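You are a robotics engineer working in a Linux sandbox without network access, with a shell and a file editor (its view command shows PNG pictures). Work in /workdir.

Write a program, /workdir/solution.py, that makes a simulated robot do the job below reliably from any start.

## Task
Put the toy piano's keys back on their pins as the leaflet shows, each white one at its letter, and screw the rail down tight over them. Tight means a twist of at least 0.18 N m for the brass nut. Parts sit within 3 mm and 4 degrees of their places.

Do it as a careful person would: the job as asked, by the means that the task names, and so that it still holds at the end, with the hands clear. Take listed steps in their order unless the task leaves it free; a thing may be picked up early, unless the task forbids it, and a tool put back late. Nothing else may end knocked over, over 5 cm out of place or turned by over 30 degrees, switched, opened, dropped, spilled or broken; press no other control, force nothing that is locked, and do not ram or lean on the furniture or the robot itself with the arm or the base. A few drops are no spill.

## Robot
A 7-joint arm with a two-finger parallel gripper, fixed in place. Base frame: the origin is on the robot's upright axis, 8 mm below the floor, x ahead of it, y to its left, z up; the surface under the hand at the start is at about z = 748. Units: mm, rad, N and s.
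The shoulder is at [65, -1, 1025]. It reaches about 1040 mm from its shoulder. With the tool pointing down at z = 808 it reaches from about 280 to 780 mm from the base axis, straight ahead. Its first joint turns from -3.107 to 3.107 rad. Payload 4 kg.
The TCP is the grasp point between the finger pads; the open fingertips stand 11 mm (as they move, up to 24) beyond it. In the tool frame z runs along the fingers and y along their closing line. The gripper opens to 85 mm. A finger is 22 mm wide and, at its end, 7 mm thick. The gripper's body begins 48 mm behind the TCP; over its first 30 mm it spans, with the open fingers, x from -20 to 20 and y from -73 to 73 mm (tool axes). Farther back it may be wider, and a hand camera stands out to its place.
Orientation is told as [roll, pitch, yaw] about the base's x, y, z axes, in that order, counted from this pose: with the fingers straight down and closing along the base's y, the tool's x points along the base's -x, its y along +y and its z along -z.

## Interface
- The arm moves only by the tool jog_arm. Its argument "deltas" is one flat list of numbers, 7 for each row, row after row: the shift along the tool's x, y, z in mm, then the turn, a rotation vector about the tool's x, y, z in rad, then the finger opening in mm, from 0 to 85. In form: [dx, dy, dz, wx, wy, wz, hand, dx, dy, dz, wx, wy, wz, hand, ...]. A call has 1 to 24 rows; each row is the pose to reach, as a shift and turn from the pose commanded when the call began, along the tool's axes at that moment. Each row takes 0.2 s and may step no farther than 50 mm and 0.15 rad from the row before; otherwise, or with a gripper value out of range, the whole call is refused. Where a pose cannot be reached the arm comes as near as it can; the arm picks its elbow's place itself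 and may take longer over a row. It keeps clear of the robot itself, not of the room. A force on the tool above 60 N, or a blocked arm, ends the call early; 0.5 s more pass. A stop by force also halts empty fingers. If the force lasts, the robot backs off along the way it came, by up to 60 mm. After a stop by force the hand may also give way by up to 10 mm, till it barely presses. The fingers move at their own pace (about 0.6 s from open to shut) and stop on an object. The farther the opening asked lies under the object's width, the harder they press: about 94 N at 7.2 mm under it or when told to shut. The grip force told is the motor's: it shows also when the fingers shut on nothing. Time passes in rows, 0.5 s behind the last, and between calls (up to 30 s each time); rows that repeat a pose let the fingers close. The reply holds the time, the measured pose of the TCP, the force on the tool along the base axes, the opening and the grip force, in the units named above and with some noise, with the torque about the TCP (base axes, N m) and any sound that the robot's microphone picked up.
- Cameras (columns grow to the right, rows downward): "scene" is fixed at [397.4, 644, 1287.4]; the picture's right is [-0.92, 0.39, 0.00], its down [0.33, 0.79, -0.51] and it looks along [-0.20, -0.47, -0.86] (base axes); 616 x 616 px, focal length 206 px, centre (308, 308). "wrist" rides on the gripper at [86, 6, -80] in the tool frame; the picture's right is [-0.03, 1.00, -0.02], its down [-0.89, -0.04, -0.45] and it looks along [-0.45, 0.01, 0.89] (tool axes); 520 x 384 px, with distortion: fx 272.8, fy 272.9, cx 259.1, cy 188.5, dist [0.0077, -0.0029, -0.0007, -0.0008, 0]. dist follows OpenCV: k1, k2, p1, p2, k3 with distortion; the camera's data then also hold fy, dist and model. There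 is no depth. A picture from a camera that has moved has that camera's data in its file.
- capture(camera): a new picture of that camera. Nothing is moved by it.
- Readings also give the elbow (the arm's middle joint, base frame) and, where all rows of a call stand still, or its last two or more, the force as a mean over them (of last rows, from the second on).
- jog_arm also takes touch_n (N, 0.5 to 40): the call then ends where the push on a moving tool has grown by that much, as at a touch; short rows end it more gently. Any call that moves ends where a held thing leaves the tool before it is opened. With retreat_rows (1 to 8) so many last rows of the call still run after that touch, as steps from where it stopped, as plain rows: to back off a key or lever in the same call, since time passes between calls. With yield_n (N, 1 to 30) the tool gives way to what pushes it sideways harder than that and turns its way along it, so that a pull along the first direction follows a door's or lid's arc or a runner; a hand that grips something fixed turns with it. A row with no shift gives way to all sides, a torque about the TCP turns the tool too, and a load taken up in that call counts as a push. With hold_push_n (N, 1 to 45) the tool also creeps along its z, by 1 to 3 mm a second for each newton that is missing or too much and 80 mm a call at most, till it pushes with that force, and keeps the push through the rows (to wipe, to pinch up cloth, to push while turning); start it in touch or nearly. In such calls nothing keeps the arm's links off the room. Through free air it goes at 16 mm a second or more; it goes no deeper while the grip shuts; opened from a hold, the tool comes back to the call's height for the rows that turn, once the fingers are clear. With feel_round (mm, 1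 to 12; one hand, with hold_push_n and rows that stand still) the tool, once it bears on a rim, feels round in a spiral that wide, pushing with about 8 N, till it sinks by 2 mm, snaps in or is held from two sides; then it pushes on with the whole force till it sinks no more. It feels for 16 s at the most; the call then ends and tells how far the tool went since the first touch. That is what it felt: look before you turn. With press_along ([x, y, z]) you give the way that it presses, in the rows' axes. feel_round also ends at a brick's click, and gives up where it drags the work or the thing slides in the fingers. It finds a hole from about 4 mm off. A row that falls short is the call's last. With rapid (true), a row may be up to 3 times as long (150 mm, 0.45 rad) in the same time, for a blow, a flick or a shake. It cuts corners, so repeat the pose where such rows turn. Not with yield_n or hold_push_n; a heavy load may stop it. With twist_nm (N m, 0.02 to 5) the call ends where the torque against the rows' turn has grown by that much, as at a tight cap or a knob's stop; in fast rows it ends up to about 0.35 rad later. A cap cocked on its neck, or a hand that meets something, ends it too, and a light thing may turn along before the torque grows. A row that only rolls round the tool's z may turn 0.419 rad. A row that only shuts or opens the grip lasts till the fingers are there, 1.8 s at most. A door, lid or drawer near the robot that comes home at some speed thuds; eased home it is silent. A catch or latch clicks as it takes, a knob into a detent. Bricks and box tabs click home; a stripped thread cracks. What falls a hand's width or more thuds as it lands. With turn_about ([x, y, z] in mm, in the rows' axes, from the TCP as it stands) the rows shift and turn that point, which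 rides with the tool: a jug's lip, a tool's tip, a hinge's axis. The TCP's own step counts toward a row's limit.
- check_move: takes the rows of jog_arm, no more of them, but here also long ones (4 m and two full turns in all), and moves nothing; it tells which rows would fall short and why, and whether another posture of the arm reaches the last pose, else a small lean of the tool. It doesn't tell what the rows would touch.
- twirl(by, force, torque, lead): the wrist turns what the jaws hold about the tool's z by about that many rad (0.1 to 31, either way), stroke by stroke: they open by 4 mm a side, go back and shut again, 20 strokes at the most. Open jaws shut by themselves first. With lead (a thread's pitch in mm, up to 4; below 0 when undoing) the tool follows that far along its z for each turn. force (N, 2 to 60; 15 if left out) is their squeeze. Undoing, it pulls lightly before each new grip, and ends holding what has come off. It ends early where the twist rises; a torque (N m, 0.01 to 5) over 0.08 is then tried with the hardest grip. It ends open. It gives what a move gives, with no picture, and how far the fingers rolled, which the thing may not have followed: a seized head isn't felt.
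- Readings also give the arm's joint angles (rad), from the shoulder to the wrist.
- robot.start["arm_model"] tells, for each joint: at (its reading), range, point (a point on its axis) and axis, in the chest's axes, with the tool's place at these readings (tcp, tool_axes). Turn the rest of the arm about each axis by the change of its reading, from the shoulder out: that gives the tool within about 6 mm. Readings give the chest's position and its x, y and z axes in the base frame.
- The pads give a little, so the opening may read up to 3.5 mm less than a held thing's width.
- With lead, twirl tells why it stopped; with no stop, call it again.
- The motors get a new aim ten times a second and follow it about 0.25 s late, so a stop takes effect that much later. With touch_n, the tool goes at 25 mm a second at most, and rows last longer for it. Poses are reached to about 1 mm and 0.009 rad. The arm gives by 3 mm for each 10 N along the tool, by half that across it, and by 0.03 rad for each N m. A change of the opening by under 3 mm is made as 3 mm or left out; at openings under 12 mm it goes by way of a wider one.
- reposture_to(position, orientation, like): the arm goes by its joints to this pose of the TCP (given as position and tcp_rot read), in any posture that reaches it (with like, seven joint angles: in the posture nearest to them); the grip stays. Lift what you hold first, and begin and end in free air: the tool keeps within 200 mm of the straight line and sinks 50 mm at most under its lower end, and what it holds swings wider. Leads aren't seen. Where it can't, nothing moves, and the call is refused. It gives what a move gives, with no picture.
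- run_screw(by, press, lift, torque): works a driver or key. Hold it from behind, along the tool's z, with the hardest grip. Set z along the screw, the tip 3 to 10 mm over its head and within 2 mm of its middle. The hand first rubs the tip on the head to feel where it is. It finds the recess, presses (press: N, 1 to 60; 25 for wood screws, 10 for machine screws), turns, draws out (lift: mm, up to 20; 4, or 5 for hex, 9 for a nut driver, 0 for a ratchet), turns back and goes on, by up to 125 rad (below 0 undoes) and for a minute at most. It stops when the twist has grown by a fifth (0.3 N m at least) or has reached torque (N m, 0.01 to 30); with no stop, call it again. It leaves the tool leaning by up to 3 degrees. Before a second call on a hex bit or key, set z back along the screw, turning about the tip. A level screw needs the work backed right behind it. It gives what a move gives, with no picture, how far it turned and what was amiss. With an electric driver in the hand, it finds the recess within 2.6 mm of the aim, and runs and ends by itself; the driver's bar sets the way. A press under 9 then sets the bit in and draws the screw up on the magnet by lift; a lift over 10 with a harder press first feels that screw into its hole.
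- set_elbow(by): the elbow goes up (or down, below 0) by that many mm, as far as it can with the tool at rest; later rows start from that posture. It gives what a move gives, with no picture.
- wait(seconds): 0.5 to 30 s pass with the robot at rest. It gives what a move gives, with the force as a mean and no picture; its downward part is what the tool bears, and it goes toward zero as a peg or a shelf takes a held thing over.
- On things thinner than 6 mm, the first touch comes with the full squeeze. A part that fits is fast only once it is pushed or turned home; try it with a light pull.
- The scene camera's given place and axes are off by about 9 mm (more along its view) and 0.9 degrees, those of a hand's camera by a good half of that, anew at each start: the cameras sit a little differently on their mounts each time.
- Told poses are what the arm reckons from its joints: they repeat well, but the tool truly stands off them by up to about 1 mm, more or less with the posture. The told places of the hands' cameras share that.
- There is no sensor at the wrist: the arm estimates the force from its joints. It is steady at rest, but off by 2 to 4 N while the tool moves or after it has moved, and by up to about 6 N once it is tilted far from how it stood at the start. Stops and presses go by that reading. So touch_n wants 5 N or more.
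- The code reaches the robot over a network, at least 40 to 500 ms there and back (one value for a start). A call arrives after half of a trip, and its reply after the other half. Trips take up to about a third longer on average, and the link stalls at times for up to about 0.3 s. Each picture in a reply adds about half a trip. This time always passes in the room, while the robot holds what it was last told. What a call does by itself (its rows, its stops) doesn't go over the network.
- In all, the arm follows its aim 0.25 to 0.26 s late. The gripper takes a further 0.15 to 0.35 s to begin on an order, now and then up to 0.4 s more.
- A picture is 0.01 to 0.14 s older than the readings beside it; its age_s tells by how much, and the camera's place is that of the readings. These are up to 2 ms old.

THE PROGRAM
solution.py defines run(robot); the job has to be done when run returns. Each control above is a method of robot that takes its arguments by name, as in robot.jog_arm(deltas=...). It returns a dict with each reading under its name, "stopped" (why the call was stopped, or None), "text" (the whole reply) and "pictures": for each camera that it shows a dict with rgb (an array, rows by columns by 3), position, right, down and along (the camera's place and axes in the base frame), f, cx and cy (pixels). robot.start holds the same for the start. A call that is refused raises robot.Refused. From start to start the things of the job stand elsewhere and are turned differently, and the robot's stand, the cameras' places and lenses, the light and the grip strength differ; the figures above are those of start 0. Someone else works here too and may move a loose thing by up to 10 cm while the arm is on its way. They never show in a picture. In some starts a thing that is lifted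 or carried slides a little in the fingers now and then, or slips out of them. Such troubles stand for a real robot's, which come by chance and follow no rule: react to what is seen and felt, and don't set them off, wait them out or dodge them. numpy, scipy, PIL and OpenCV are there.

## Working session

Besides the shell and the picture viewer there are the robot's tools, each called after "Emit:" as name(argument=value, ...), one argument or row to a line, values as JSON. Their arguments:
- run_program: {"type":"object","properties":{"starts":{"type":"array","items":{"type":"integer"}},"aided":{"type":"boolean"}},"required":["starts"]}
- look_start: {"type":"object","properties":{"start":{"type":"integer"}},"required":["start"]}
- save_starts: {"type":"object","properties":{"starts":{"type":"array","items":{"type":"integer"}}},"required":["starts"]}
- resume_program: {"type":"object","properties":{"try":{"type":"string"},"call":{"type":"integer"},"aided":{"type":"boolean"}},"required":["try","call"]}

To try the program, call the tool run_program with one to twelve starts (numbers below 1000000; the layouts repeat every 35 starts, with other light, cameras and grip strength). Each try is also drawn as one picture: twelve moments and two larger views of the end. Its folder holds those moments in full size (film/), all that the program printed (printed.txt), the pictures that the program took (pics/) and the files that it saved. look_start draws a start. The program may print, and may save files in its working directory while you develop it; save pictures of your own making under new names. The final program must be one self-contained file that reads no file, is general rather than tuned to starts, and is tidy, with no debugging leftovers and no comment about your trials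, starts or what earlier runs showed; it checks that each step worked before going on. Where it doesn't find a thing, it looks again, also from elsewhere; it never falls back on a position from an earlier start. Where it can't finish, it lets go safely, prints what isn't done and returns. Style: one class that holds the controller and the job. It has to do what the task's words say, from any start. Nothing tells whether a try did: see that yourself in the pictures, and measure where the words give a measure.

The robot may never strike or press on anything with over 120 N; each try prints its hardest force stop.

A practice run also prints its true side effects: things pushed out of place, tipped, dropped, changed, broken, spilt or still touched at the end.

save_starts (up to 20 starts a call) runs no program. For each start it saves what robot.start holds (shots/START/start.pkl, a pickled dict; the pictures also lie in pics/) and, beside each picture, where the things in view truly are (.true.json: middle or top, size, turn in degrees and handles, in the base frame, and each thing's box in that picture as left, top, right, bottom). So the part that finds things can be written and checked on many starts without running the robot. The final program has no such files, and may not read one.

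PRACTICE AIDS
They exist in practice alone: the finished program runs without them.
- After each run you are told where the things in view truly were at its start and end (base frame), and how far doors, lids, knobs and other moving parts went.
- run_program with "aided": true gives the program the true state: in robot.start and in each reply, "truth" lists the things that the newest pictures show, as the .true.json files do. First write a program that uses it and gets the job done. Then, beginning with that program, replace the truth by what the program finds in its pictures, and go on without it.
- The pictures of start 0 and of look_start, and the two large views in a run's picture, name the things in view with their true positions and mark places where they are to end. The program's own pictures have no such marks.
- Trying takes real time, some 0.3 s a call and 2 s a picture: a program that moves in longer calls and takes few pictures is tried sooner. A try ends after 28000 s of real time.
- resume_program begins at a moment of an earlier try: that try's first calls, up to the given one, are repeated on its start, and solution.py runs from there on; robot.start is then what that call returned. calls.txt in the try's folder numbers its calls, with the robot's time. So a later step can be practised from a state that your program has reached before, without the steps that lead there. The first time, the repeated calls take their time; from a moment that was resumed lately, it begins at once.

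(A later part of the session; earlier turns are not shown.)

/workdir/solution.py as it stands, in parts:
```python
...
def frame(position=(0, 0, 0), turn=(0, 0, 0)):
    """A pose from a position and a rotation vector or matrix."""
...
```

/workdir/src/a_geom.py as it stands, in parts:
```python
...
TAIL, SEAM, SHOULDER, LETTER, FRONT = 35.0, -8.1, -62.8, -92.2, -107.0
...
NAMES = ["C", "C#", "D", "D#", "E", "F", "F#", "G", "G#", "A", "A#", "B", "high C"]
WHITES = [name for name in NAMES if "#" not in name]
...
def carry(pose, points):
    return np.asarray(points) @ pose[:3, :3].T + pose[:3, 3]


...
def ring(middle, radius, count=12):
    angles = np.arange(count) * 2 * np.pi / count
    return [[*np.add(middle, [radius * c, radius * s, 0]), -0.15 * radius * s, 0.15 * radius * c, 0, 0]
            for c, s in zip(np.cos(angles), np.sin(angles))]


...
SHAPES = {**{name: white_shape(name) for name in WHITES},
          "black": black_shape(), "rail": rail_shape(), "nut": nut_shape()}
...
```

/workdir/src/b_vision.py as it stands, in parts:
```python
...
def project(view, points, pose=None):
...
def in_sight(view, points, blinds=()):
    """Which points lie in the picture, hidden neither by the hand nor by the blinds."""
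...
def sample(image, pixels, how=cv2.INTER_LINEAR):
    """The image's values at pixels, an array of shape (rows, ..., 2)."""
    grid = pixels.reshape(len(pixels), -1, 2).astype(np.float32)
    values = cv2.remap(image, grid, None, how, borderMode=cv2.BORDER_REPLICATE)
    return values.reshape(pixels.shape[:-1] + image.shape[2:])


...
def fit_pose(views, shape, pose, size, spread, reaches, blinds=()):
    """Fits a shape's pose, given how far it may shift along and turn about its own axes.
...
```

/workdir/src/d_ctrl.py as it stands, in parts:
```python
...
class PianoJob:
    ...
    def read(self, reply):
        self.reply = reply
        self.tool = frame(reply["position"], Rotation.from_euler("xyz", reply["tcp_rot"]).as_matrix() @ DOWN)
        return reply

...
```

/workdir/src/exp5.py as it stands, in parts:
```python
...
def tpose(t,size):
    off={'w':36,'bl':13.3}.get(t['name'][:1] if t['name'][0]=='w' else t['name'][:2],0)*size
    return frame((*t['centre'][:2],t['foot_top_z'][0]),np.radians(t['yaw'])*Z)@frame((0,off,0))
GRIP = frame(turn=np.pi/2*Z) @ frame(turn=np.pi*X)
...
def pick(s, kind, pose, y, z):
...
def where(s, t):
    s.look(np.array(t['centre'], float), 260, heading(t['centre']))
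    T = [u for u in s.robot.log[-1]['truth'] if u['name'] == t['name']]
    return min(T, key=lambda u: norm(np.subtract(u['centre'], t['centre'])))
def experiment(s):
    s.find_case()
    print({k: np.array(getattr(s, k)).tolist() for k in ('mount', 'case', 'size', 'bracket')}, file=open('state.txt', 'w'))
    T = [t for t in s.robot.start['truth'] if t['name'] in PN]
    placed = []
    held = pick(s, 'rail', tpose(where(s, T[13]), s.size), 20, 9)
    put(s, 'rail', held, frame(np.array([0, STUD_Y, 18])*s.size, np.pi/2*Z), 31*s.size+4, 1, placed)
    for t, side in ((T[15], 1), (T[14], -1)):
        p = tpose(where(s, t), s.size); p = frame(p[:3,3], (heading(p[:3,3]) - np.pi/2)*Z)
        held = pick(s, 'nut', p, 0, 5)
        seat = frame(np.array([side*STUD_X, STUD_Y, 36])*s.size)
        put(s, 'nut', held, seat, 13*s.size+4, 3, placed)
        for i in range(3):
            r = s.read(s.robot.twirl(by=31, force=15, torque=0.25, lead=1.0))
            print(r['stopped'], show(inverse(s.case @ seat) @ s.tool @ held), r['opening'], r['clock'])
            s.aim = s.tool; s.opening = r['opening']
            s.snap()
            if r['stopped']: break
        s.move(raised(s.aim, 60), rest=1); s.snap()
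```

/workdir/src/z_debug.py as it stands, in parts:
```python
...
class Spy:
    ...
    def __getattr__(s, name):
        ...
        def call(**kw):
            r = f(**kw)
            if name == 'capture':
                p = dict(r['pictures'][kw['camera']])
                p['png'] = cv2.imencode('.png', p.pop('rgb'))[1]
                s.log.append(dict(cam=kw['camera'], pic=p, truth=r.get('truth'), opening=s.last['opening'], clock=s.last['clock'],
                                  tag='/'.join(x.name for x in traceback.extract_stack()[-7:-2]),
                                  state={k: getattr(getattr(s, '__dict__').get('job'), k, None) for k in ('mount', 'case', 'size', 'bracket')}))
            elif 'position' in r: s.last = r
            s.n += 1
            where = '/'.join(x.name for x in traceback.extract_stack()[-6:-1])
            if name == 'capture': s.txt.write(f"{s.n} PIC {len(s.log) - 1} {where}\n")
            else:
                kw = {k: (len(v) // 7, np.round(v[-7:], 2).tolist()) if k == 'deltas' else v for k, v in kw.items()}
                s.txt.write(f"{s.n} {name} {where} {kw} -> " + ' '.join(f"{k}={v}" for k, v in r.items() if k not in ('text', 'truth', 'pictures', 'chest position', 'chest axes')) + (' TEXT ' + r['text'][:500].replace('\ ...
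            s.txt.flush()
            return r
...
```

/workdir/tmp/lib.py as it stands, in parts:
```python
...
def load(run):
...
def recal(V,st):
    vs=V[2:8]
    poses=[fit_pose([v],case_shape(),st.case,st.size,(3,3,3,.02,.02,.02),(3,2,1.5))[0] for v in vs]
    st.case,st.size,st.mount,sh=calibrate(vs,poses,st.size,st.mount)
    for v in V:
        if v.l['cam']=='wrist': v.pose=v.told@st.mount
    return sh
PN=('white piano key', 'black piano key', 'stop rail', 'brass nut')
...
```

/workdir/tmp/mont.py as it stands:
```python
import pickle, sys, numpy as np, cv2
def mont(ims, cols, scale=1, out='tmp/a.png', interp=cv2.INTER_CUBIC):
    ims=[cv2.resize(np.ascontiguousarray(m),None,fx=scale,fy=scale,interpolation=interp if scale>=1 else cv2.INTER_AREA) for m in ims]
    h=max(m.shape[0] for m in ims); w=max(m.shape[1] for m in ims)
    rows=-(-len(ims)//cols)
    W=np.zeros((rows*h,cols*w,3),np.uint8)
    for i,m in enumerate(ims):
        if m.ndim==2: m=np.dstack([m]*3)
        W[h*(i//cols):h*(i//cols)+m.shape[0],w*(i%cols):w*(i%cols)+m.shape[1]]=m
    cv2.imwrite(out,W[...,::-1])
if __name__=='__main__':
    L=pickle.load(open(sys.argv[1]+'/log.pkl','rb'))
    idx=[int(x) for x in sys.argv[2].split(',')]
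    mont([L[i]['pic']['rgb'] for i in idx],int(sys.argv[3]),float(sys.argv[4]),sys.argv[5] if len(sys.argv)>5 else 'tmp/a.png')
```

```bash
cd /workdir && grep twirl runs/010_start0/replies.txt | cut -c1-1100; cat > tmp/t1.py <<'E'
exec(open('tmp/lib.py').read())
V,st=load('010_start0')
mont([V[i].image.astype(np.uint8) for i in (9,17,18,19,20,21,22,27,30)],3,1.3)
E
python3 tmp/t1.py
```

```text
50 twirl _run_module_as_main/_run_code/<module>/run/experiment {'by': 31, 'force': 15, 'torque': 0.25, 'lead': 1.0} -> stopped=None clock=131.8 position=[418.5, 386.4, 842.8] tcp_rot=[0.002, 0.033, 0.548] force=[2.8, 0.4, -1.2] mean force=[2.21, 0.86, -1.85] wrist_torque=[0.03, 0.4, -0.12] opening=37.7 grasp_force=0.2 joint angles=[1.201, 0.813, 0.691, 1.482, -0.559, 1.084, -2.976] elbow=[177.9, 285.0, 1311.1] fingers rolled=15.882 strokes=6 TEXT clock: 131.8 | position: [418.5, 386.4, 842.8] | tcp_rot: [0.002, 0.033, 0.548] | force: [2.8, 0.4, -1.2] | mean force: [2.21, 0.86, -1.85] | wrist_torque: [0.03, 0.4, -0.12] | opening: 37.7 | grasp_force: 0.2 | joint angles: [1.201, 0.813, 0.691, 1.482, -0.559, 1.084, -2.976] | elbow: [177.9, 285.0, 1311.1] | chest position: [-0.0, -0.0, 1024.9] | chest axes: [[1.0, 0.0, 0.0], [0.0, 1.0, 0.0], [0.0, 0.0, 1.0]] | fingers rolled: 15.882 | strokes: 6
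52 twirl _run_module_as_main/_run_code/<module>/run/experiment {'by': 31, 'force': 15, 'torque': 0.25, 'lead': 1.0} -> stopped=None clock=192.6 position=[418.4, 385.4, 841.5] tcp_rot=[0.019, 0.032, 0.531] force=[0.4, 2.2, -1.4] mean force=[1.14, 1.62, -1.65] wrist_torque=[-0.3, 0.15, 0.0] opening=36.8 grasp_force=0.0 joint angles=[1.192, 0.81, 0.693, 1.494, -0.581, 1.079, -2.969] elbow=[179.8, 283.0, 1312.1] fingers rolled=12.566 strokes=5 TEXT clock: 192.6 | position: [418.4, 385.4, 841.5] | tcp_rot: [0.019, 0.032, 0.531] | force: [0.4, 2.2, -1.4] | mean force: [1.14, 1.62, -1.65] | wrist_torque: [-0.3, 0.15, 0.0] | opening: 36.8 | grasp_force: 0.0 | joint angles: [1.192, 0.81, 0.693, 1.494, -0.581, 1.079, -2.969] | elbow: [179.8, 283.0, 1312.1] | chest position: [-0.0, -0.0, 1024.9] | chest axes: [[1.0, 0.0, 0.0], [0.0, 1.0, 0.0], [0.0, 0.0, 1.0]] | fingers rolled: 12.566 | strokes: 5
54 twirl _run_module_as_main/_run_code/<module>/run/experiment {'by': 31, 'force': 15, 'torque': 0.25, 'lead': 1.0} -> stopped=None clock=253.6 position=[417.3, 385.7, 839.6] tcp_rot=[0.014, 0.023, 0.525] force=[2.7, -0.4, -2.9] mean force=[2.47, -0.39, -2.32] wrist_torque=[0.01, 0.48, -0.19] opening=36.8 grasp_force=0.1 joint angles=[1.203, 0.808, 0.695, 1.506, -0.581, 1.061, -2.976] elbow=[177.1, 284.1, 1312.2] fingers rolled=12.566 strokes=5 TEXT clock: 253.6 | position: [417.3, 385.7, 839.6] | tcp_rot: [0.014, 0.023, 0.525] | force: [2.7, -0.4, -2.9] | mean force: [2.47, -0.39, -2.32] | wrist_torque: [0.01, 0.48, -0.19] | opening: 36.8 | grasp_force: 0.1 | joint angles: [1.203, 0.808, 0.695, 1.506, -0.581, 1.061, -2.976] | elbow: [177.1, 284.1, 1312.2] | chest position: [-0.0, -0.0, 1024.9] | chest axes: [[1.0, 0.0, 0.0], [0.0, 1.0, 0.0], [0.0, 0.0, 1.0]] | fingers rolled: 12.566 | strokes: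 5
76 twirl _run_module_as_main/_run_code/<module>/run/experiment {'by': 31, 'force': 15, 'torque': 0.25, 'lead': 1.0} -> stopped=None clock=349.2 position=[278.9, 539.7, 843.0] tcp_rot=[0.007, 0.024, 1.065] force=[4.5, 2.6, -0.8] mean force=[3.54, 2.24, -0.89] wrist_torque=[-0.36, 0.62, -0.17] opening=37.2 grasp_force=0.0 joint angles=[1.443, 0.883, 0.539, 1.248, -0.457, 1.154, -2.951] elbow=[107.8, 323.9, 1288.8] fingers rolled=15.359 strokes=6 TEXT clock: 349.2 | position: [278.9, 539.7, 843.0] | tcp_rot: [0.007, 0.024, 1.065] | force: [4.5, 2.6, -0.8] | mean force: [3.54, 2.24, -0.89] | wrist_torque: [-0.36, 0.62, -0.17] | opening: 37.2 | grasp_force: 0.0 | joint angles: [1.443, 0.883, 0.539, 1.248, -0.457, 1.154, -2.951] | elbow: [107.8, 323.9, 1288.8] | chest position: [-0.0, -0.0, 1024.9] | chest axes: [[1.0, 0.0, 0.0], [0.0, 1.0, 0.0], [0.0, 0.0, 1.0]] | fingers rolled: 15.359 | strokes: 6
78 twirl _run_module_as_main/_run_code/<module>/run/experiment {'by': 31, 'force': 15, 'torque': 0.25, 'lead': 1.0} -> stopped=None clock=410.2 position=[278.7, 539.9, 841.3] tcp_rot=[0.01, 0.025, 1.059] force=[2.6, 2.4, -1.4] mean force=[2.82, 1.15, -1.32] wrist_torque=[-0.35, 0.35, -0.21] opening=36.8 grasp_force=0.0 joint angles=[1.442, 0.885, 0.538, 1.25, -0.461, 1.15, -2.953] elbow=[108.9, 324.2, 1289.1] fingers rolled=12.566 strokes=5 TEXT clock: 410.2 | position: [278.7, 539.9, 841.3] | tcp_rot: [0.01, 0.025, 1.059] | force: [2.6, 2.4, -1.4] | mean force: [2.82, 1.15, -1.32] | wrist_torque: [-0.35, 0.35, -0.21] | opening: 36.8 | grasp_force: 0.0 | joint angles: [1.442, 0.885, 0.538, 1.25, -0.461, 1.15, -2.953] | elbow: [108.9, 324.2, 1289.1] | chest position: [-0.0, -0.0, 1024.9] | chest axes: [[1.0, 0.0, 0.0], [0.0, 1.0, 0.0], [0.0, 0.0, 1.0]] | fingers rolled: 12.566 |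 strokes: 5
80 twirl _run_module_as_main/_run_code/<module>/run/experiment {'by': 31, 'force': 15, 'torque': 0.25, 'lead': 1.0} -> stopped=None clock=470.0 position=[277.8, 539.4, 839.2] tcp_rot=[0.007, 0.019, 1.054] force=[0.1, 2.4, -2.1] mean force=[1.45, 1.51, -1.9] wrist_torque=[-0.28, 0.0, -0.24] opening=36.8 grasp_force=0.1 joint angles=[1.449, 0.885, 0.541, 1.26, -0.463, 1.138, -2.958] elbow=[105.9, 324.0, 1288.9] fingers rolled=12.566 strokes=5 TEXT clock: 470.0 | position: [277.8, 539.4, 839.2] | tcp_rot: [0.007, 0.019, 1.054] | force: [0.1, 2.4, -2.1] | mean force: [1.45, 1.51, -1.9] | wrist_torque: [-0.28, 0.0, -0.24] | opening: 36.8 | grasp_force: 0.1 | joint angles: [1.449, 0.885, 0.541, 1.26, -0.463, 1.138, -2.958] | elbow: [105.9, 324.0, 1288.9] | chest position: [-0.0, -0.0, 1024.9] | chest axes: [[1.0, 0.0, 0.0], [0.0, 1.0, 0.0], [0.0, 0.0, 1.0]] | fingers rolled: 12.566 | strokes: 5
```

View /workdir/tmp/a.png

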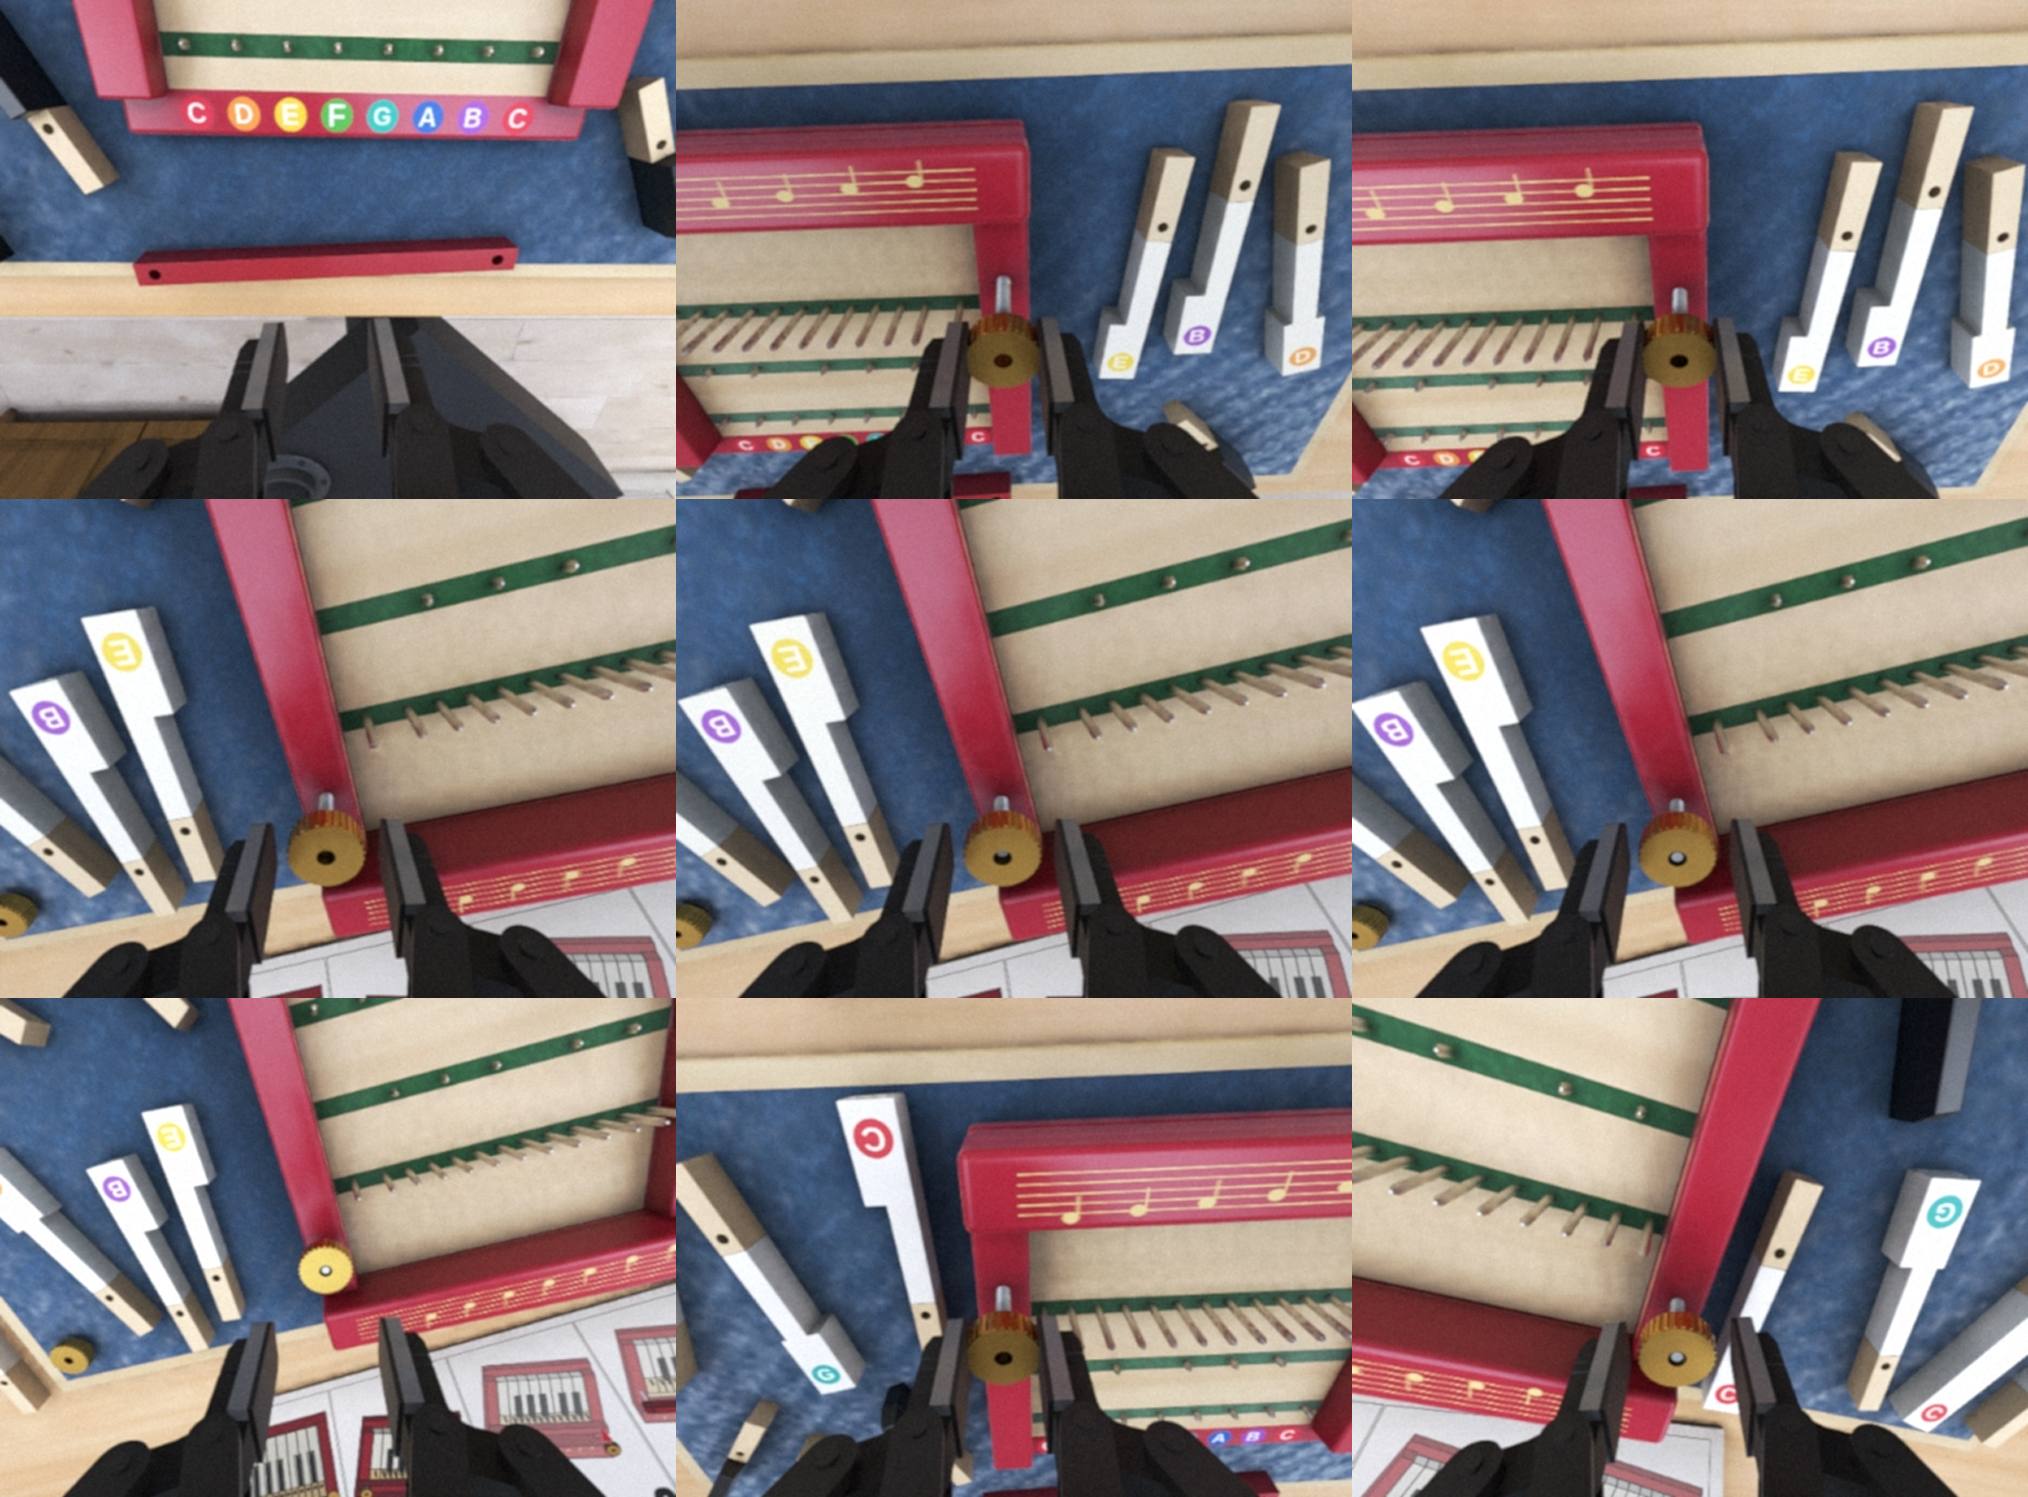

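```bash
cd /workdir && python3 - <<'E'
s=open('src/exp5.py').read()
s=s.replace("held = pick(s, 'rail', tpose(where(s, T[13]), s.size), 20, 9)","held = pick(s, 'rail', tpose(where(s, T[13]), s.size) @ frame(turn=np.pi/2*Z), 22, 9)")
s=s.replace("((T[15], 1), (T[14], -1))","((T[15], 1),)").replace("for i in range(3):","for i in range(5):").replace("if r['stopped']: break","if r['stopped'] or r['fingers rolled'] < 11: break").replace("torque=0.25","torque=0.3")
open('src/exp5.py','w').write(s)
s=open('tmp/lib.py').read()
s=s.replace("np.radians(t['yaw'])*Z)","np.radians(t['yaw']+90*(t['name']=='stop rail'))*Z)")
open('tmp/lib.py','w').write(s)
s=open('src/z_debug.py').read()
s=s.replace("r['text'][:500]","r['text'][r['text'].find('chest axes') + 60:][:700]")
open('src/z_debug.py','w').write(s)
E
cat src/[a-e]_*.py src/z_debug.py src/exp5.py > solution.py
```

```text
(no output)
```

Emit:
run_program(
  starts=[0,3,5],
  aided=true,
)

```text
start 0: the program ran to its end; ended at 295 s after 59 calls; force stops 0; side effects: none; picture: runs/011_start0/film.png
truly, at the start (base frame, mm): white piano key middle [254.0, 579.0, 766.0], turned 133.0 degrees; black piano key middle [139.0, 487.0, 771.0], turned 156.0 degrees; white piano key middle [508.0, 252.0, 766.0], turned -31.0 degrees; black piano key middle [57.0, 508.0, 771.0], turned -32.0 degrees; white piano key middle [450.0, 320.0, 766.0], turned -52.0 degrees; white piano key middle [120.0, 709.0, 766.0], turned -60.0 degrees; black piano key middle [48.0, 580.0, 771.0], turned -84.0 degrees; white piano key middle [193.0, 616.0, 766.0], turned -35.0 degrees; black piano key middle [339.0, 229.0, 771.0], turned -16.0 degrees; white piano key middle [619.0, 206.0, 757.0], turned -48.0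 degrees; black piano key middle [390.0, 164.0, 771.0], turned -5.0 degrees; white piano key middle [489.0, 305.0, 766.0], turned -46.0 degrees; white piano key middle [151.0, 672.0, 766.0], turned 117.0 degrees; stop rail middle [169.0, 321.0, 766.0], turned -45.0 degrees; brass nut middle [595.0, 268.0, 765.0], turned -36.0 degrees; brass nut middle [546.0, 112.0, 756.0], turned -154.0 degrees
truly, at the end (base frame, mm): white piano key middle [254.0, 579.0, 766.0], turned 133.0 degrees; black piano key middle [139.0, 487.0, 771.0], turned 156.0 degrees; white piano key middle [508.0, 252.0, 766.0], turned -31.0 degrees; black piano key middle [57.0, 508.0, 771.0], turned -32.0 degrees; white piano key middle [450.0, 320.0, 766.0], turned -52.0 degrees; white piano key middle [120.0, 709.0, 766.0], turned -60.0 degrees; black piano key middle [48.0, 580.0, 771.0], turned -84.0 degrees; white piano key middle [193.0, 616.0, 766.0], turned -35.0 degrees; black piano key middle [339.0, 229.0, 771.0], turned -16.0 degrees; white piano key middle [619.0, 206.0, 757.0], turned -48.0 degrees; black piano key middle [390.0, 164.0, 771.0], turned -5.0 degrees; white piano key middle [489.0, 305.0, 766.0], turned -46.0 degrees; white piano key middle [151.0, 672.0, 766.0], turned 117.0 degrees; stop rail middle [350.0, 460.0, 802.0], turned -48.0 degrees; brass nut middle [595.0, 268.0, 765.0], turned -36.0 degrees; brass nut middle [419.0, 383.0, 818.0], turned 113.0 degrees
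calib 6 0.9483785572468564 0.9708971567511105 [328.98 445.88 775.56] [-2.56 -3.25  1.84] [3.82 0.75 2.17]
rail share 0.97 None open 15.5 w 15.5 52.0 [2.0, 1.2, -0.8] [ 1.22  0.55 -0.11  2.16  0.13  0.44  0.93]
   held change [-0.27  0.04 -0.59  0.28 -0.19 -0.23] 0.8 case [ 0.01 -0.24 -0.22  0.07  0.04  0.07] 0.97 off [ 0.05 -0.3  41.83  0.32 -0.07 -0.2 ]
   held change [ 0.06  0.11 -0.33  0.51 -0.14 -0.01] 0.86 case [ 0.07 -0.21 -0.15  0.07  0.05  0.03] 0.97 off [ 0.03 -0.04 33.61  0.77 -0.19 -0.18]
   down None [-0.38 -0.2   0.76  0.23  0.03 -0.24] [1.2, 1.1, -1.4]
   seated [-0.54  0.05 -1.13 -0.8  -0.01 -0.13] 0.91
nut share 0.89 None open 25.2 w 25.1 54.8 [2.6, 0.9, -0.2] [ 0.48  0.8   0.4   1.67 -0.42  0.76  0.33]
   held change [-0.36 -0.74 -0.81  0.99 -0.1  -0.  ] 0.84 case [-0.25  0.36  0.03  0.01  0.02  0.03] 1.0 off [-0.21 -1.9  23.16  1.07  0.18  0.14]
   held change [-0.05 -0.43 -0.34 -0.32  0.21 -0.  ] 0.9 case [-0.37  0.38 -0.04  0.01  0.    0.04] 1.0 off [ 0.26 -0.64 16.17 -0.55  0.29  0.09]
   down stopped in row 3: the force on the tool changed by as much as was asked; the commanded pose now lies on the row's line, as far along as the tool got [-0.1  -0.09 11.65  0.11 -0.08  0.07] [0.1, 2.8, -1.0]
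None [  0.46   0.48   9.85  -0.22   1.16 169.81] 37.2 133.1
None [  0.88   1.09   8.65  -0.12   1.33 169.7 ] 37.2 193.6
None [  0.93   1.29   6.85   0.61   0.83 169.01] 37.2 254.7
the twist at the wrist rose to the torque asked for [  3.07  -0.25   6.46  -0.55   0.32 -51.87] 36.4 293.5
real 537 cpu 4 pics 24

start 3: the program ran to its end; ended at 113 s after 53 calls; force stops 0; side effects: none; picture: runs/011_start3/film.png
truly, at the start (base frame, mm): white piano key middle [298.0, 672.0, 751.0], turned -35.0 degrees; black piano key middle [248.0, 466.0, 756.0], turned -35.0 degrees; white piano key middle [356.0, 586.0, 751.0], turned -52.0 degrees; black piano key middle [234.0, 498.0, 756.0], turned -35.0 degrees; white piano key middle [586.0, 291.0, 751.0], turned 126.0 degrees; white piano key middle [672.0, 212.0, 751.0], turned -73.0 degrees; black piano key middle [183.0, 533.0, 756.0], turned -56.0 degrees; white piano key middle [386.0, 534.0, 751.0], turned -59.0 degrees; black piano key middle [478.0, 198.0, 756.0], turned -71.0 degrees; white piano key middle [630.0, 261.0, 751.0], turned 126.0 degrees; black piano key middle [491.0, 134.0, 756.0], turned -100.0 degrees; white piano key middle [740.0, 190.0, 751.0], turned -74.0 degrees; white piano key middle [340.0, 632.0, 751.0], turned 138.0 degrees; stop rail middle [344.0, 295.0, 751.0], turned 138.0 degrees; brass nut middle [505.0, 54.0, 749.0], turned 9.0 degrees; brass nut middle [739.0, 99.0, 740.0], turned 107.0 degrees
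truly, at the end (base frame, mm): white piano key middle [298.0, 672.0, 751.0], turned -35.0 degrees; black piano key middle [248.0, 466.0, 756.0], turned -35.0 degrees; white piano key middle [356.0, 586.0, 751.0], turned -52.0 degrees; black piano key middle [234.0, 498.0, 756.0], turned -35.0 degrees; white piano key middle [586.0, 291.0, 751.0], turned 126.0 degrees; white piano key middle [672.0, 211.0, 751.0], turned -73.0 degrees; black piano key middle [183.0, 533.0, 756.0], turned -56.0 degrees; white piano key middle [386.0, 534.0, 751.0], turned -59.0 degrees; black piano key middle [478.0, 197.0, 756.0], turned -71.0 degrees; white piano key middle [630.0, 261.0, 751.0], turned 126.0 degrees; black piano key middle [491.0, 134.0, 756.0], turned -100.0 degrees; white piano key middle [740.0, 190.0, 751.0], turned -74.0 degrees; white piano key middle [340.0, 632.0, 751.0], turned 138.0 degrees; stop rail middle [493.0, 418.0, 787.0], turned -51.0 degrees; brass nut middle [505.0, 53.0, 749.0], turned 9.0 degrees; toy piano case middle [459.0, 391.0, 776.0], turned -51.0 degrees
calib 6 0.9675675675675676 0.9979313520990074 [472.34 402.05 759.46] [1.33 4.93 2.  ] [ 2.   -4.68 -4.71]
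rail share 1.0 None open 16.0 w 16.0 30.4 [0.2, 0.0, 1.6] [ 1.18  0.73  0.63  1.99 -0.69  0.65 -0.84]
   held change [-0.21  0.4  -0.53  0.03 -0.14 -0.22] 0.89 case [-0.01 -0.18  0.69  0.01 -0.02  0.11] 0.99 off [ 0.03 -0.19 42.08 -0.05 -0.12 -0.21]
   held change [ 0.01  0.06 -0.01 -0.14 -0.01  0.  ] 0.89 case [ 0.25 -0.17  0.88  0.01 -0.02  0.11] 0.99 off [-0.14 -0.17 34.59 -0.2  -0.1  -0.2 ]
   down None [-0.16 -0.21  0.49 -0.16 -0.02 -0.26] [0.1, 0.4, -0.5]
   seated [-0.33  0.39 -0.69 -0.56 -0.16 -0.04] 0.97
nut share 0.92 None open 19.6 w 25.8 0.0 [1.7, 0.5, 1.3] [ 0.28  1.21  0.43  0.74 -0.42  1.25  0.16]
   held change [-0.18  0.34 -0.25  0.55  0.1   0.  ] 0.17 case [ 0.02 -0.5   0.09  0.   -0.   -0.02] 1.0 off [-0.15  0.75 24.77  0.62 -0.09  0.03]
   held change [-0.48 -0.62  0.25 -0.12 -0.12 -0.  ] 0.17 case [-0.06 -0.55  0.11  0.    0.    0.07] 1.0 off [-0.52 -1.34 17.09 -0.19 -0.11 -0.04]
   down None [ 0.71 -0.21  2.82 -0.13 -0.01 -0.12] [1.2, 0.4, 0.2]
it turns too hard, or the strokes slip, at about 0.17 N m [ -1.27   0.4    3.53  -0.6    0.19 -30.94] 12.8 111.0
real 172 cpu 4 pics 21

start 5: the program ran to its end; ended at 84 s after 53 calls; force stops 0; side effects: none; picture: runs/011_start5/film.png
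truly, at the start (base frame, mm): white piano key middle [569.0, 268.0, 748.0], turned 127.0 degrees; black piano key middle [165.0, 415.0, 753.0], turned 125.0 degrees; white piano key middle [307.0, 504.0, 748.0], turned 135.0 degrees; black piano key middle [126.0, 453.0, 753.0], turned -74.0 degrees; white piano key middle [168.0, 625.0, 748.0], turned 95.0 degrees; white piano key middle [640.0, 161.0, 748.0], turned -35.0 degrees; black piano key middle [94.0, 532.0, 753.0], turned 178.0 degrees; white piano key middle [260.0, 534.0, 748.0], turned 152.0 degrees; black piano key middle [422.0, 151.0, 753.0], turned -44.0 degrees; white piano key middle [600.0, 207.0, 748.0], turned -36.0 degrees; black piano key middle [460.0, 111.0, 753.0], turned 159.0 degrees; white piano key middle [539.0, 299.0, 748.0], turned 142.0 degrees; white piano key middle [223.0, 588.0, 748.0], turned -54.0 degrees; stop rail middle [283.0, 231.0, 748.0], turned 144.0 degrees; brass nut middle [702.0, 149.0, 737.0], turned 76.0 degrees; brass nut middle [416.0, 70.0, 746.0], turned 163.0 degrees
truly, at the end (base frame, mm): white piano key middle [569.0, 268.0, 748.0], turned 127.0 degrees; black piano key middle [165.0, 415.0, 753.0], turned 125.0 degrees; white piano key middle [307.0, 504.0, 748.0], turned 135.0 degrees; black piano key middle [126.0, 453.0, 753.0], turned -74.0 degrees; white piano key middle [168.0, 625.0, 748.0], turned 95.0 degrees; white piano key middle [640.0, 161.0, 748.0], turned -35.0 degrees; black piano key middle [94.0, 532.0, 753.0], turned 178.0 degrees; white piano key middle [260.0, 534.0, 748.0], turned 152.0 degrees; black piano key middle [422.0, 151.0, 753.0], turned -44.0 degrees; white piano key middle [600.0, 207.0, 748.0], turned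 -36.0 degrees; black piano key middle [460.0, 111.0, 753.0], turned 159.0 degrees; white piano key middle [539.0, 299.0, 748.0], turned 142.0 degrees; white piano key middle [223.0, 588.0, 748.0], turned -54.0 degrees; stop rail middle [416.0, 402.0, 783.0], turned -44.0 degrees; brass nut middle [702.0, 149.0, 737.0], turned 76.0 degrees; brass nut middle [422.0, 89.0, 746.0], turned 163.0 degrees
calib 6 0.9118421052631579 0.9652568726203865 [399.41 384.81 756.68] [-3.73 -0.47 -2.78] [ 8.29 -3.33 15.11]
rail share 1.0 None open 15.7 w 15.4 26.0 [-1.0, -1.6, 2.1] [ 0.98  0.57  0.32  2.27 -0.5   0.36 -0.87]
   held change [-0.67 -0.43 -0.41  0.08  0.8  -0.16] 1.0 case [-0.12 -1.47  0.72 -0.02  0.   -0.02] 0.96 off [ 0.41 -0.42 40.46  0.1   0.92 -0.11]
   held change [ 0.   -0.01 -0.43 -0.14 -0.09 -0.07] 0.88 case [-0.12 -1.39  0.73 -0.02  0.02 -0.01] 0.98 off [-0.35 -0.38 33.73 -0.05  0.11 -0.19]
   down None [ 0.06  0.39  0.96 -0.03  0.1  -0.01] [-0.1, -1.6, 0.7]
   seated [-0.33  0.27  0.24 -0.43  0.35 -0.14] 0.94
nut share 0.89 stopped in row 3: the force on the tool changed by as much as was asked; the commanded pose now lies on the row's line, as far along as the tool got open 19.6 w 25.0 0.0 [-0.8, -1.7, 5.1] [ 0.32  0.59  0.17  2.13 -0.23  0.43  0.21]
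   held change [ 1.37  0.34  0.24 -0.73  0.    0.  ] 0.52 case [-2.13  0.38  0.42 -0.01  0.02 -0.09] 1.0 off [ 3.73 -0.26 24.15 -0.61 -0.08 -0.  ]
   held change [-0.55 -0.06  0.45 -0.72  0.28 -0.  ] 0.4 case [-1.6   0.16  0.81  0.    0.05 -0.15] 1.0 off [-1.2   0.11 16.89 -0.6   0.16  0.04]
   down None [ 0.27 -0.15  2.44 -0.28 -0.07  0.05] [0.2, -0.8, 1.7]
the jaws are shut, and hold nothing [-2.05 -0.39  2.77  1.16 -0.31 -0.09] 0.0 81.7
real 92 cpu 5 pics 21
```

```bash
cd /workdir
cat > tmp/t1.py <<'E'
exec(open('tmp/lib.py').read())
import collections
D=collections.defaultdict(list); ALL={}
for n in (1,4,6,8,9,11,14,16,21,24,32,33):
    V,st=load(f'007_start{n}'); recal(V,st)
    j=json.load(open(glob.glob(f'shots/{n}/pics/*scene*.true.json')[0])); T=j if isinstance(j,list) else j.get('things',j)
    T=[t for t in T if t['name'] in PN]; assert len(T)==16
    kinds=[k if k in WHITES else 'black' for k in NAMES]+['rail','nut','nut']
    ALL[n]=(st,list(zip(kinds,T)))
    for k,t in zip(kinds,T):
        if t['tilt']>3: continue
        sh=SHAPES[k]; p=tpose(t,st.size)@frame((-sh.middle[0]*st.size,0,0))
        for v in V[2:14]:
            if in_sight(v,carry(p,sh.edges[:,:3]*st.size)).mean()<.98: continue
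            q,share=fit_pose([v],sh,p,st.size,(3,3,1,.01,.01,.05),(3,2,1.5))
            D['share '+k].append([share]*3)
            if share<.7: continue
            def add(name,pts): D[name].append(sample(v.image,project(v,carry(q,np.array(pts,float)*st.size))[None])[0].mean(0))
            if k in WHITES:
                add('wood',[(0,20,18)]); add('white',[(0,-40,18)]); add('disc '+k,np.array(ring((sh.middle[0],LETTER,18),6))[:,:3]); add('hole',[(0,0,18)])
            if k=='black': add('black',[(0,-35,29)])
            if k=='rail': add('red',[(0,0,18)]); add('rhole',[(0,107,18)])
            if k=='nut': add('brass',np.array(ring((0,0,15),8))[:,:3]); add('nhole',[(0,0,15)])
pickle.dump({n:(vars(a),b) for n,(a,b) in ALL.items()},open('tmp/all.pkl','wb'))
for k in sorted(D):
    a=np.array(D[k]); P=[0,5,50,95,100]
    if k.startswith('share'): print(k,len(a),np.percentile(a[:,0],P)); continue
    l=np.log(a+8); hsv=cv2.cvtColor(a[None].astype(np.float32),cv2.COLOR_RGB2HSV)[0]; h=(hsv[:,0]+40)%360-40
    print(f'{k:11}',len(a),'max',np.percentile(a.max(1),P).round(),'rg',np.percentile(l[:,0]-l[:,1],P),'gb',np.percentile(l[:,1]-l[:,2],P),'hue',np.percentile(h,P).round())
E
python3 tmp/t1.py
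```

```text
black       208 max [ 37.  46.  72. 130. 184.] rg [-0.15 -0.12 -0.02  0.08  0.13] gb [-0.2  -0.16 -0.02  0.05  0.13] hue [-38.  -9. 190. 249. 307.]
brass       64 max [152. 165. 230. 255. 255.] rg [-0.04 -0.01  0.09  0.27  0.37] gb [0.03 0.23 0.77 1.03 1.08] hue [32. 41. 48. 61. 81.]
disc A      15 max [156. 174. 204. 231. 234.] rg [-0.44 -0.43 -0.24 -0.15 -0.1 ] gb [-0.49 -0.48 -0.37 -0.25 -0.22] hue [214. 214. 221. 225. 225.]
disc B      37 max [139. 157. 187. 221. 225.] rg [0.05 0.09 0.21 0.36 0.4 ] gb [-0.46 -0.43 -0.3  -0.14 -0.08] hue [252. 258. 285. 310. 316.]
disc C      39 max [176. 181. 196. 230. 239.] rg [0.31 0.35 0.54 0.73 0.81] gb [-0.05 -0.03  0.03  0.13  0.19] hue [-6. -3.  2.  9. 10.]
disc D      40 max [193. 195. 225. 243. 247.] rg [0.05 0.08 0.19 0.34 0.38] gb [0.08 0.14 0.27 0.5  0.56] hue [25. 26. 32. 40. 48.]
disc E      32 max [192. 205. 224. 252. 253.] rg [-0.03 -0.01  0.03  0.11  0.13] gb [0.15 0.22 0.41 0.62 0.67] hue [43. 46. 56. 63. 66.]
disc F      31 max [151. 158. 183. 221. 229.] rg [-0.47 -0.41 -0.3  -0.2  -0.17] gb [0.11 0.17 0.3  0.43 0.51] hue [101. 105. 125. 140. 145.]
disc G      33 max [137. 152. 181. 222. 233.] rg [-0.84 -0.75 -0.43 -0.28 -0.17] gb [-0.16 -0.11  0.01  0.11  0.11] hue [164. 165. 179. 194. 202.]
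disc high C 34 max [172. 181. 202. 234. 246.] rg [0.15 0.2  0.46 0.75 0.83] gb [-0.03 -0.02  0.03  0.13  0.2 ] hue [-3. -2.  3.  8. 11.]
hole        261 max [  3.  36.  78. 154. 195.] rg [0.02 0.04 0.16 0.43 0.79] gb [0.13 0.23 0.48 1.15 1.42] hue [18. 30. 40. 54. 56.]
nhole       64 max [ 15.  20.  69. 109. 124.] rg [0.09 0.13 0.33 0.69 0.8 ] gb [0.44 0.58 1.42 2.12 2.26] hue [14. 24. 40. 51. 54.]
red         28 max [160. 161. 190. 206. 218.] rg [0.62 0.78 1.12 1.26 1.28] gb [-0.06 -0.04  0.05  0.22  0.34] hue [-3. -2.  2.  5.  7.]
rhole       28 max [28. 34. 47. 75. 85.] rg [0.78 1.04 1.44 2.11 2.18] gb [-0.4  -0.37  0.    0.14  0.34] hue [-9. -9.  0.  3.  3.]
share A 15 [0.79 0.84 0.97 1.   1.  ]
share B 37 [0.86 0.88 0.99 1.   1.  ]
share C 40 [0.69 0.75 0.97 1.   1.  ]
share D 40 [0.75 0.82 0.98 1.   1.  ]
share E 33 [0.69 0.83 0.97 1.   1.  ]
share F 31 [0.76 0.81 0.98 1.   1.  ]
share G 33 [0.77 0.79 0.98 1.   1.  ]
share black 213 [0.53 0.79 0.89 0.96 0.99]
share high C 34 [0.7  0.78 0.99 1.   1.  ]
share nut 65 [0.38 0.84 0.92 1.   1.  ]
share rail 28 [0.82 0.9  0.99 1.   1.  ]
white       261 max [195. 212. 239. 255. 255.] rg [-0.1  -0.09  0.    0.07  0.09] gb [-0.06 -0.05  0.03  0.08  0.1 ] hue [-30.  12. 112. 283. 320.]
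wood        261 max [165. 189. 216. 254. 255.] rg [-0.    0.    0.05  0.18  0.88] gb [0.05 0.09 0.23 0.34 0.36] hue [ 4. 30. 46. 58. 62.]
```

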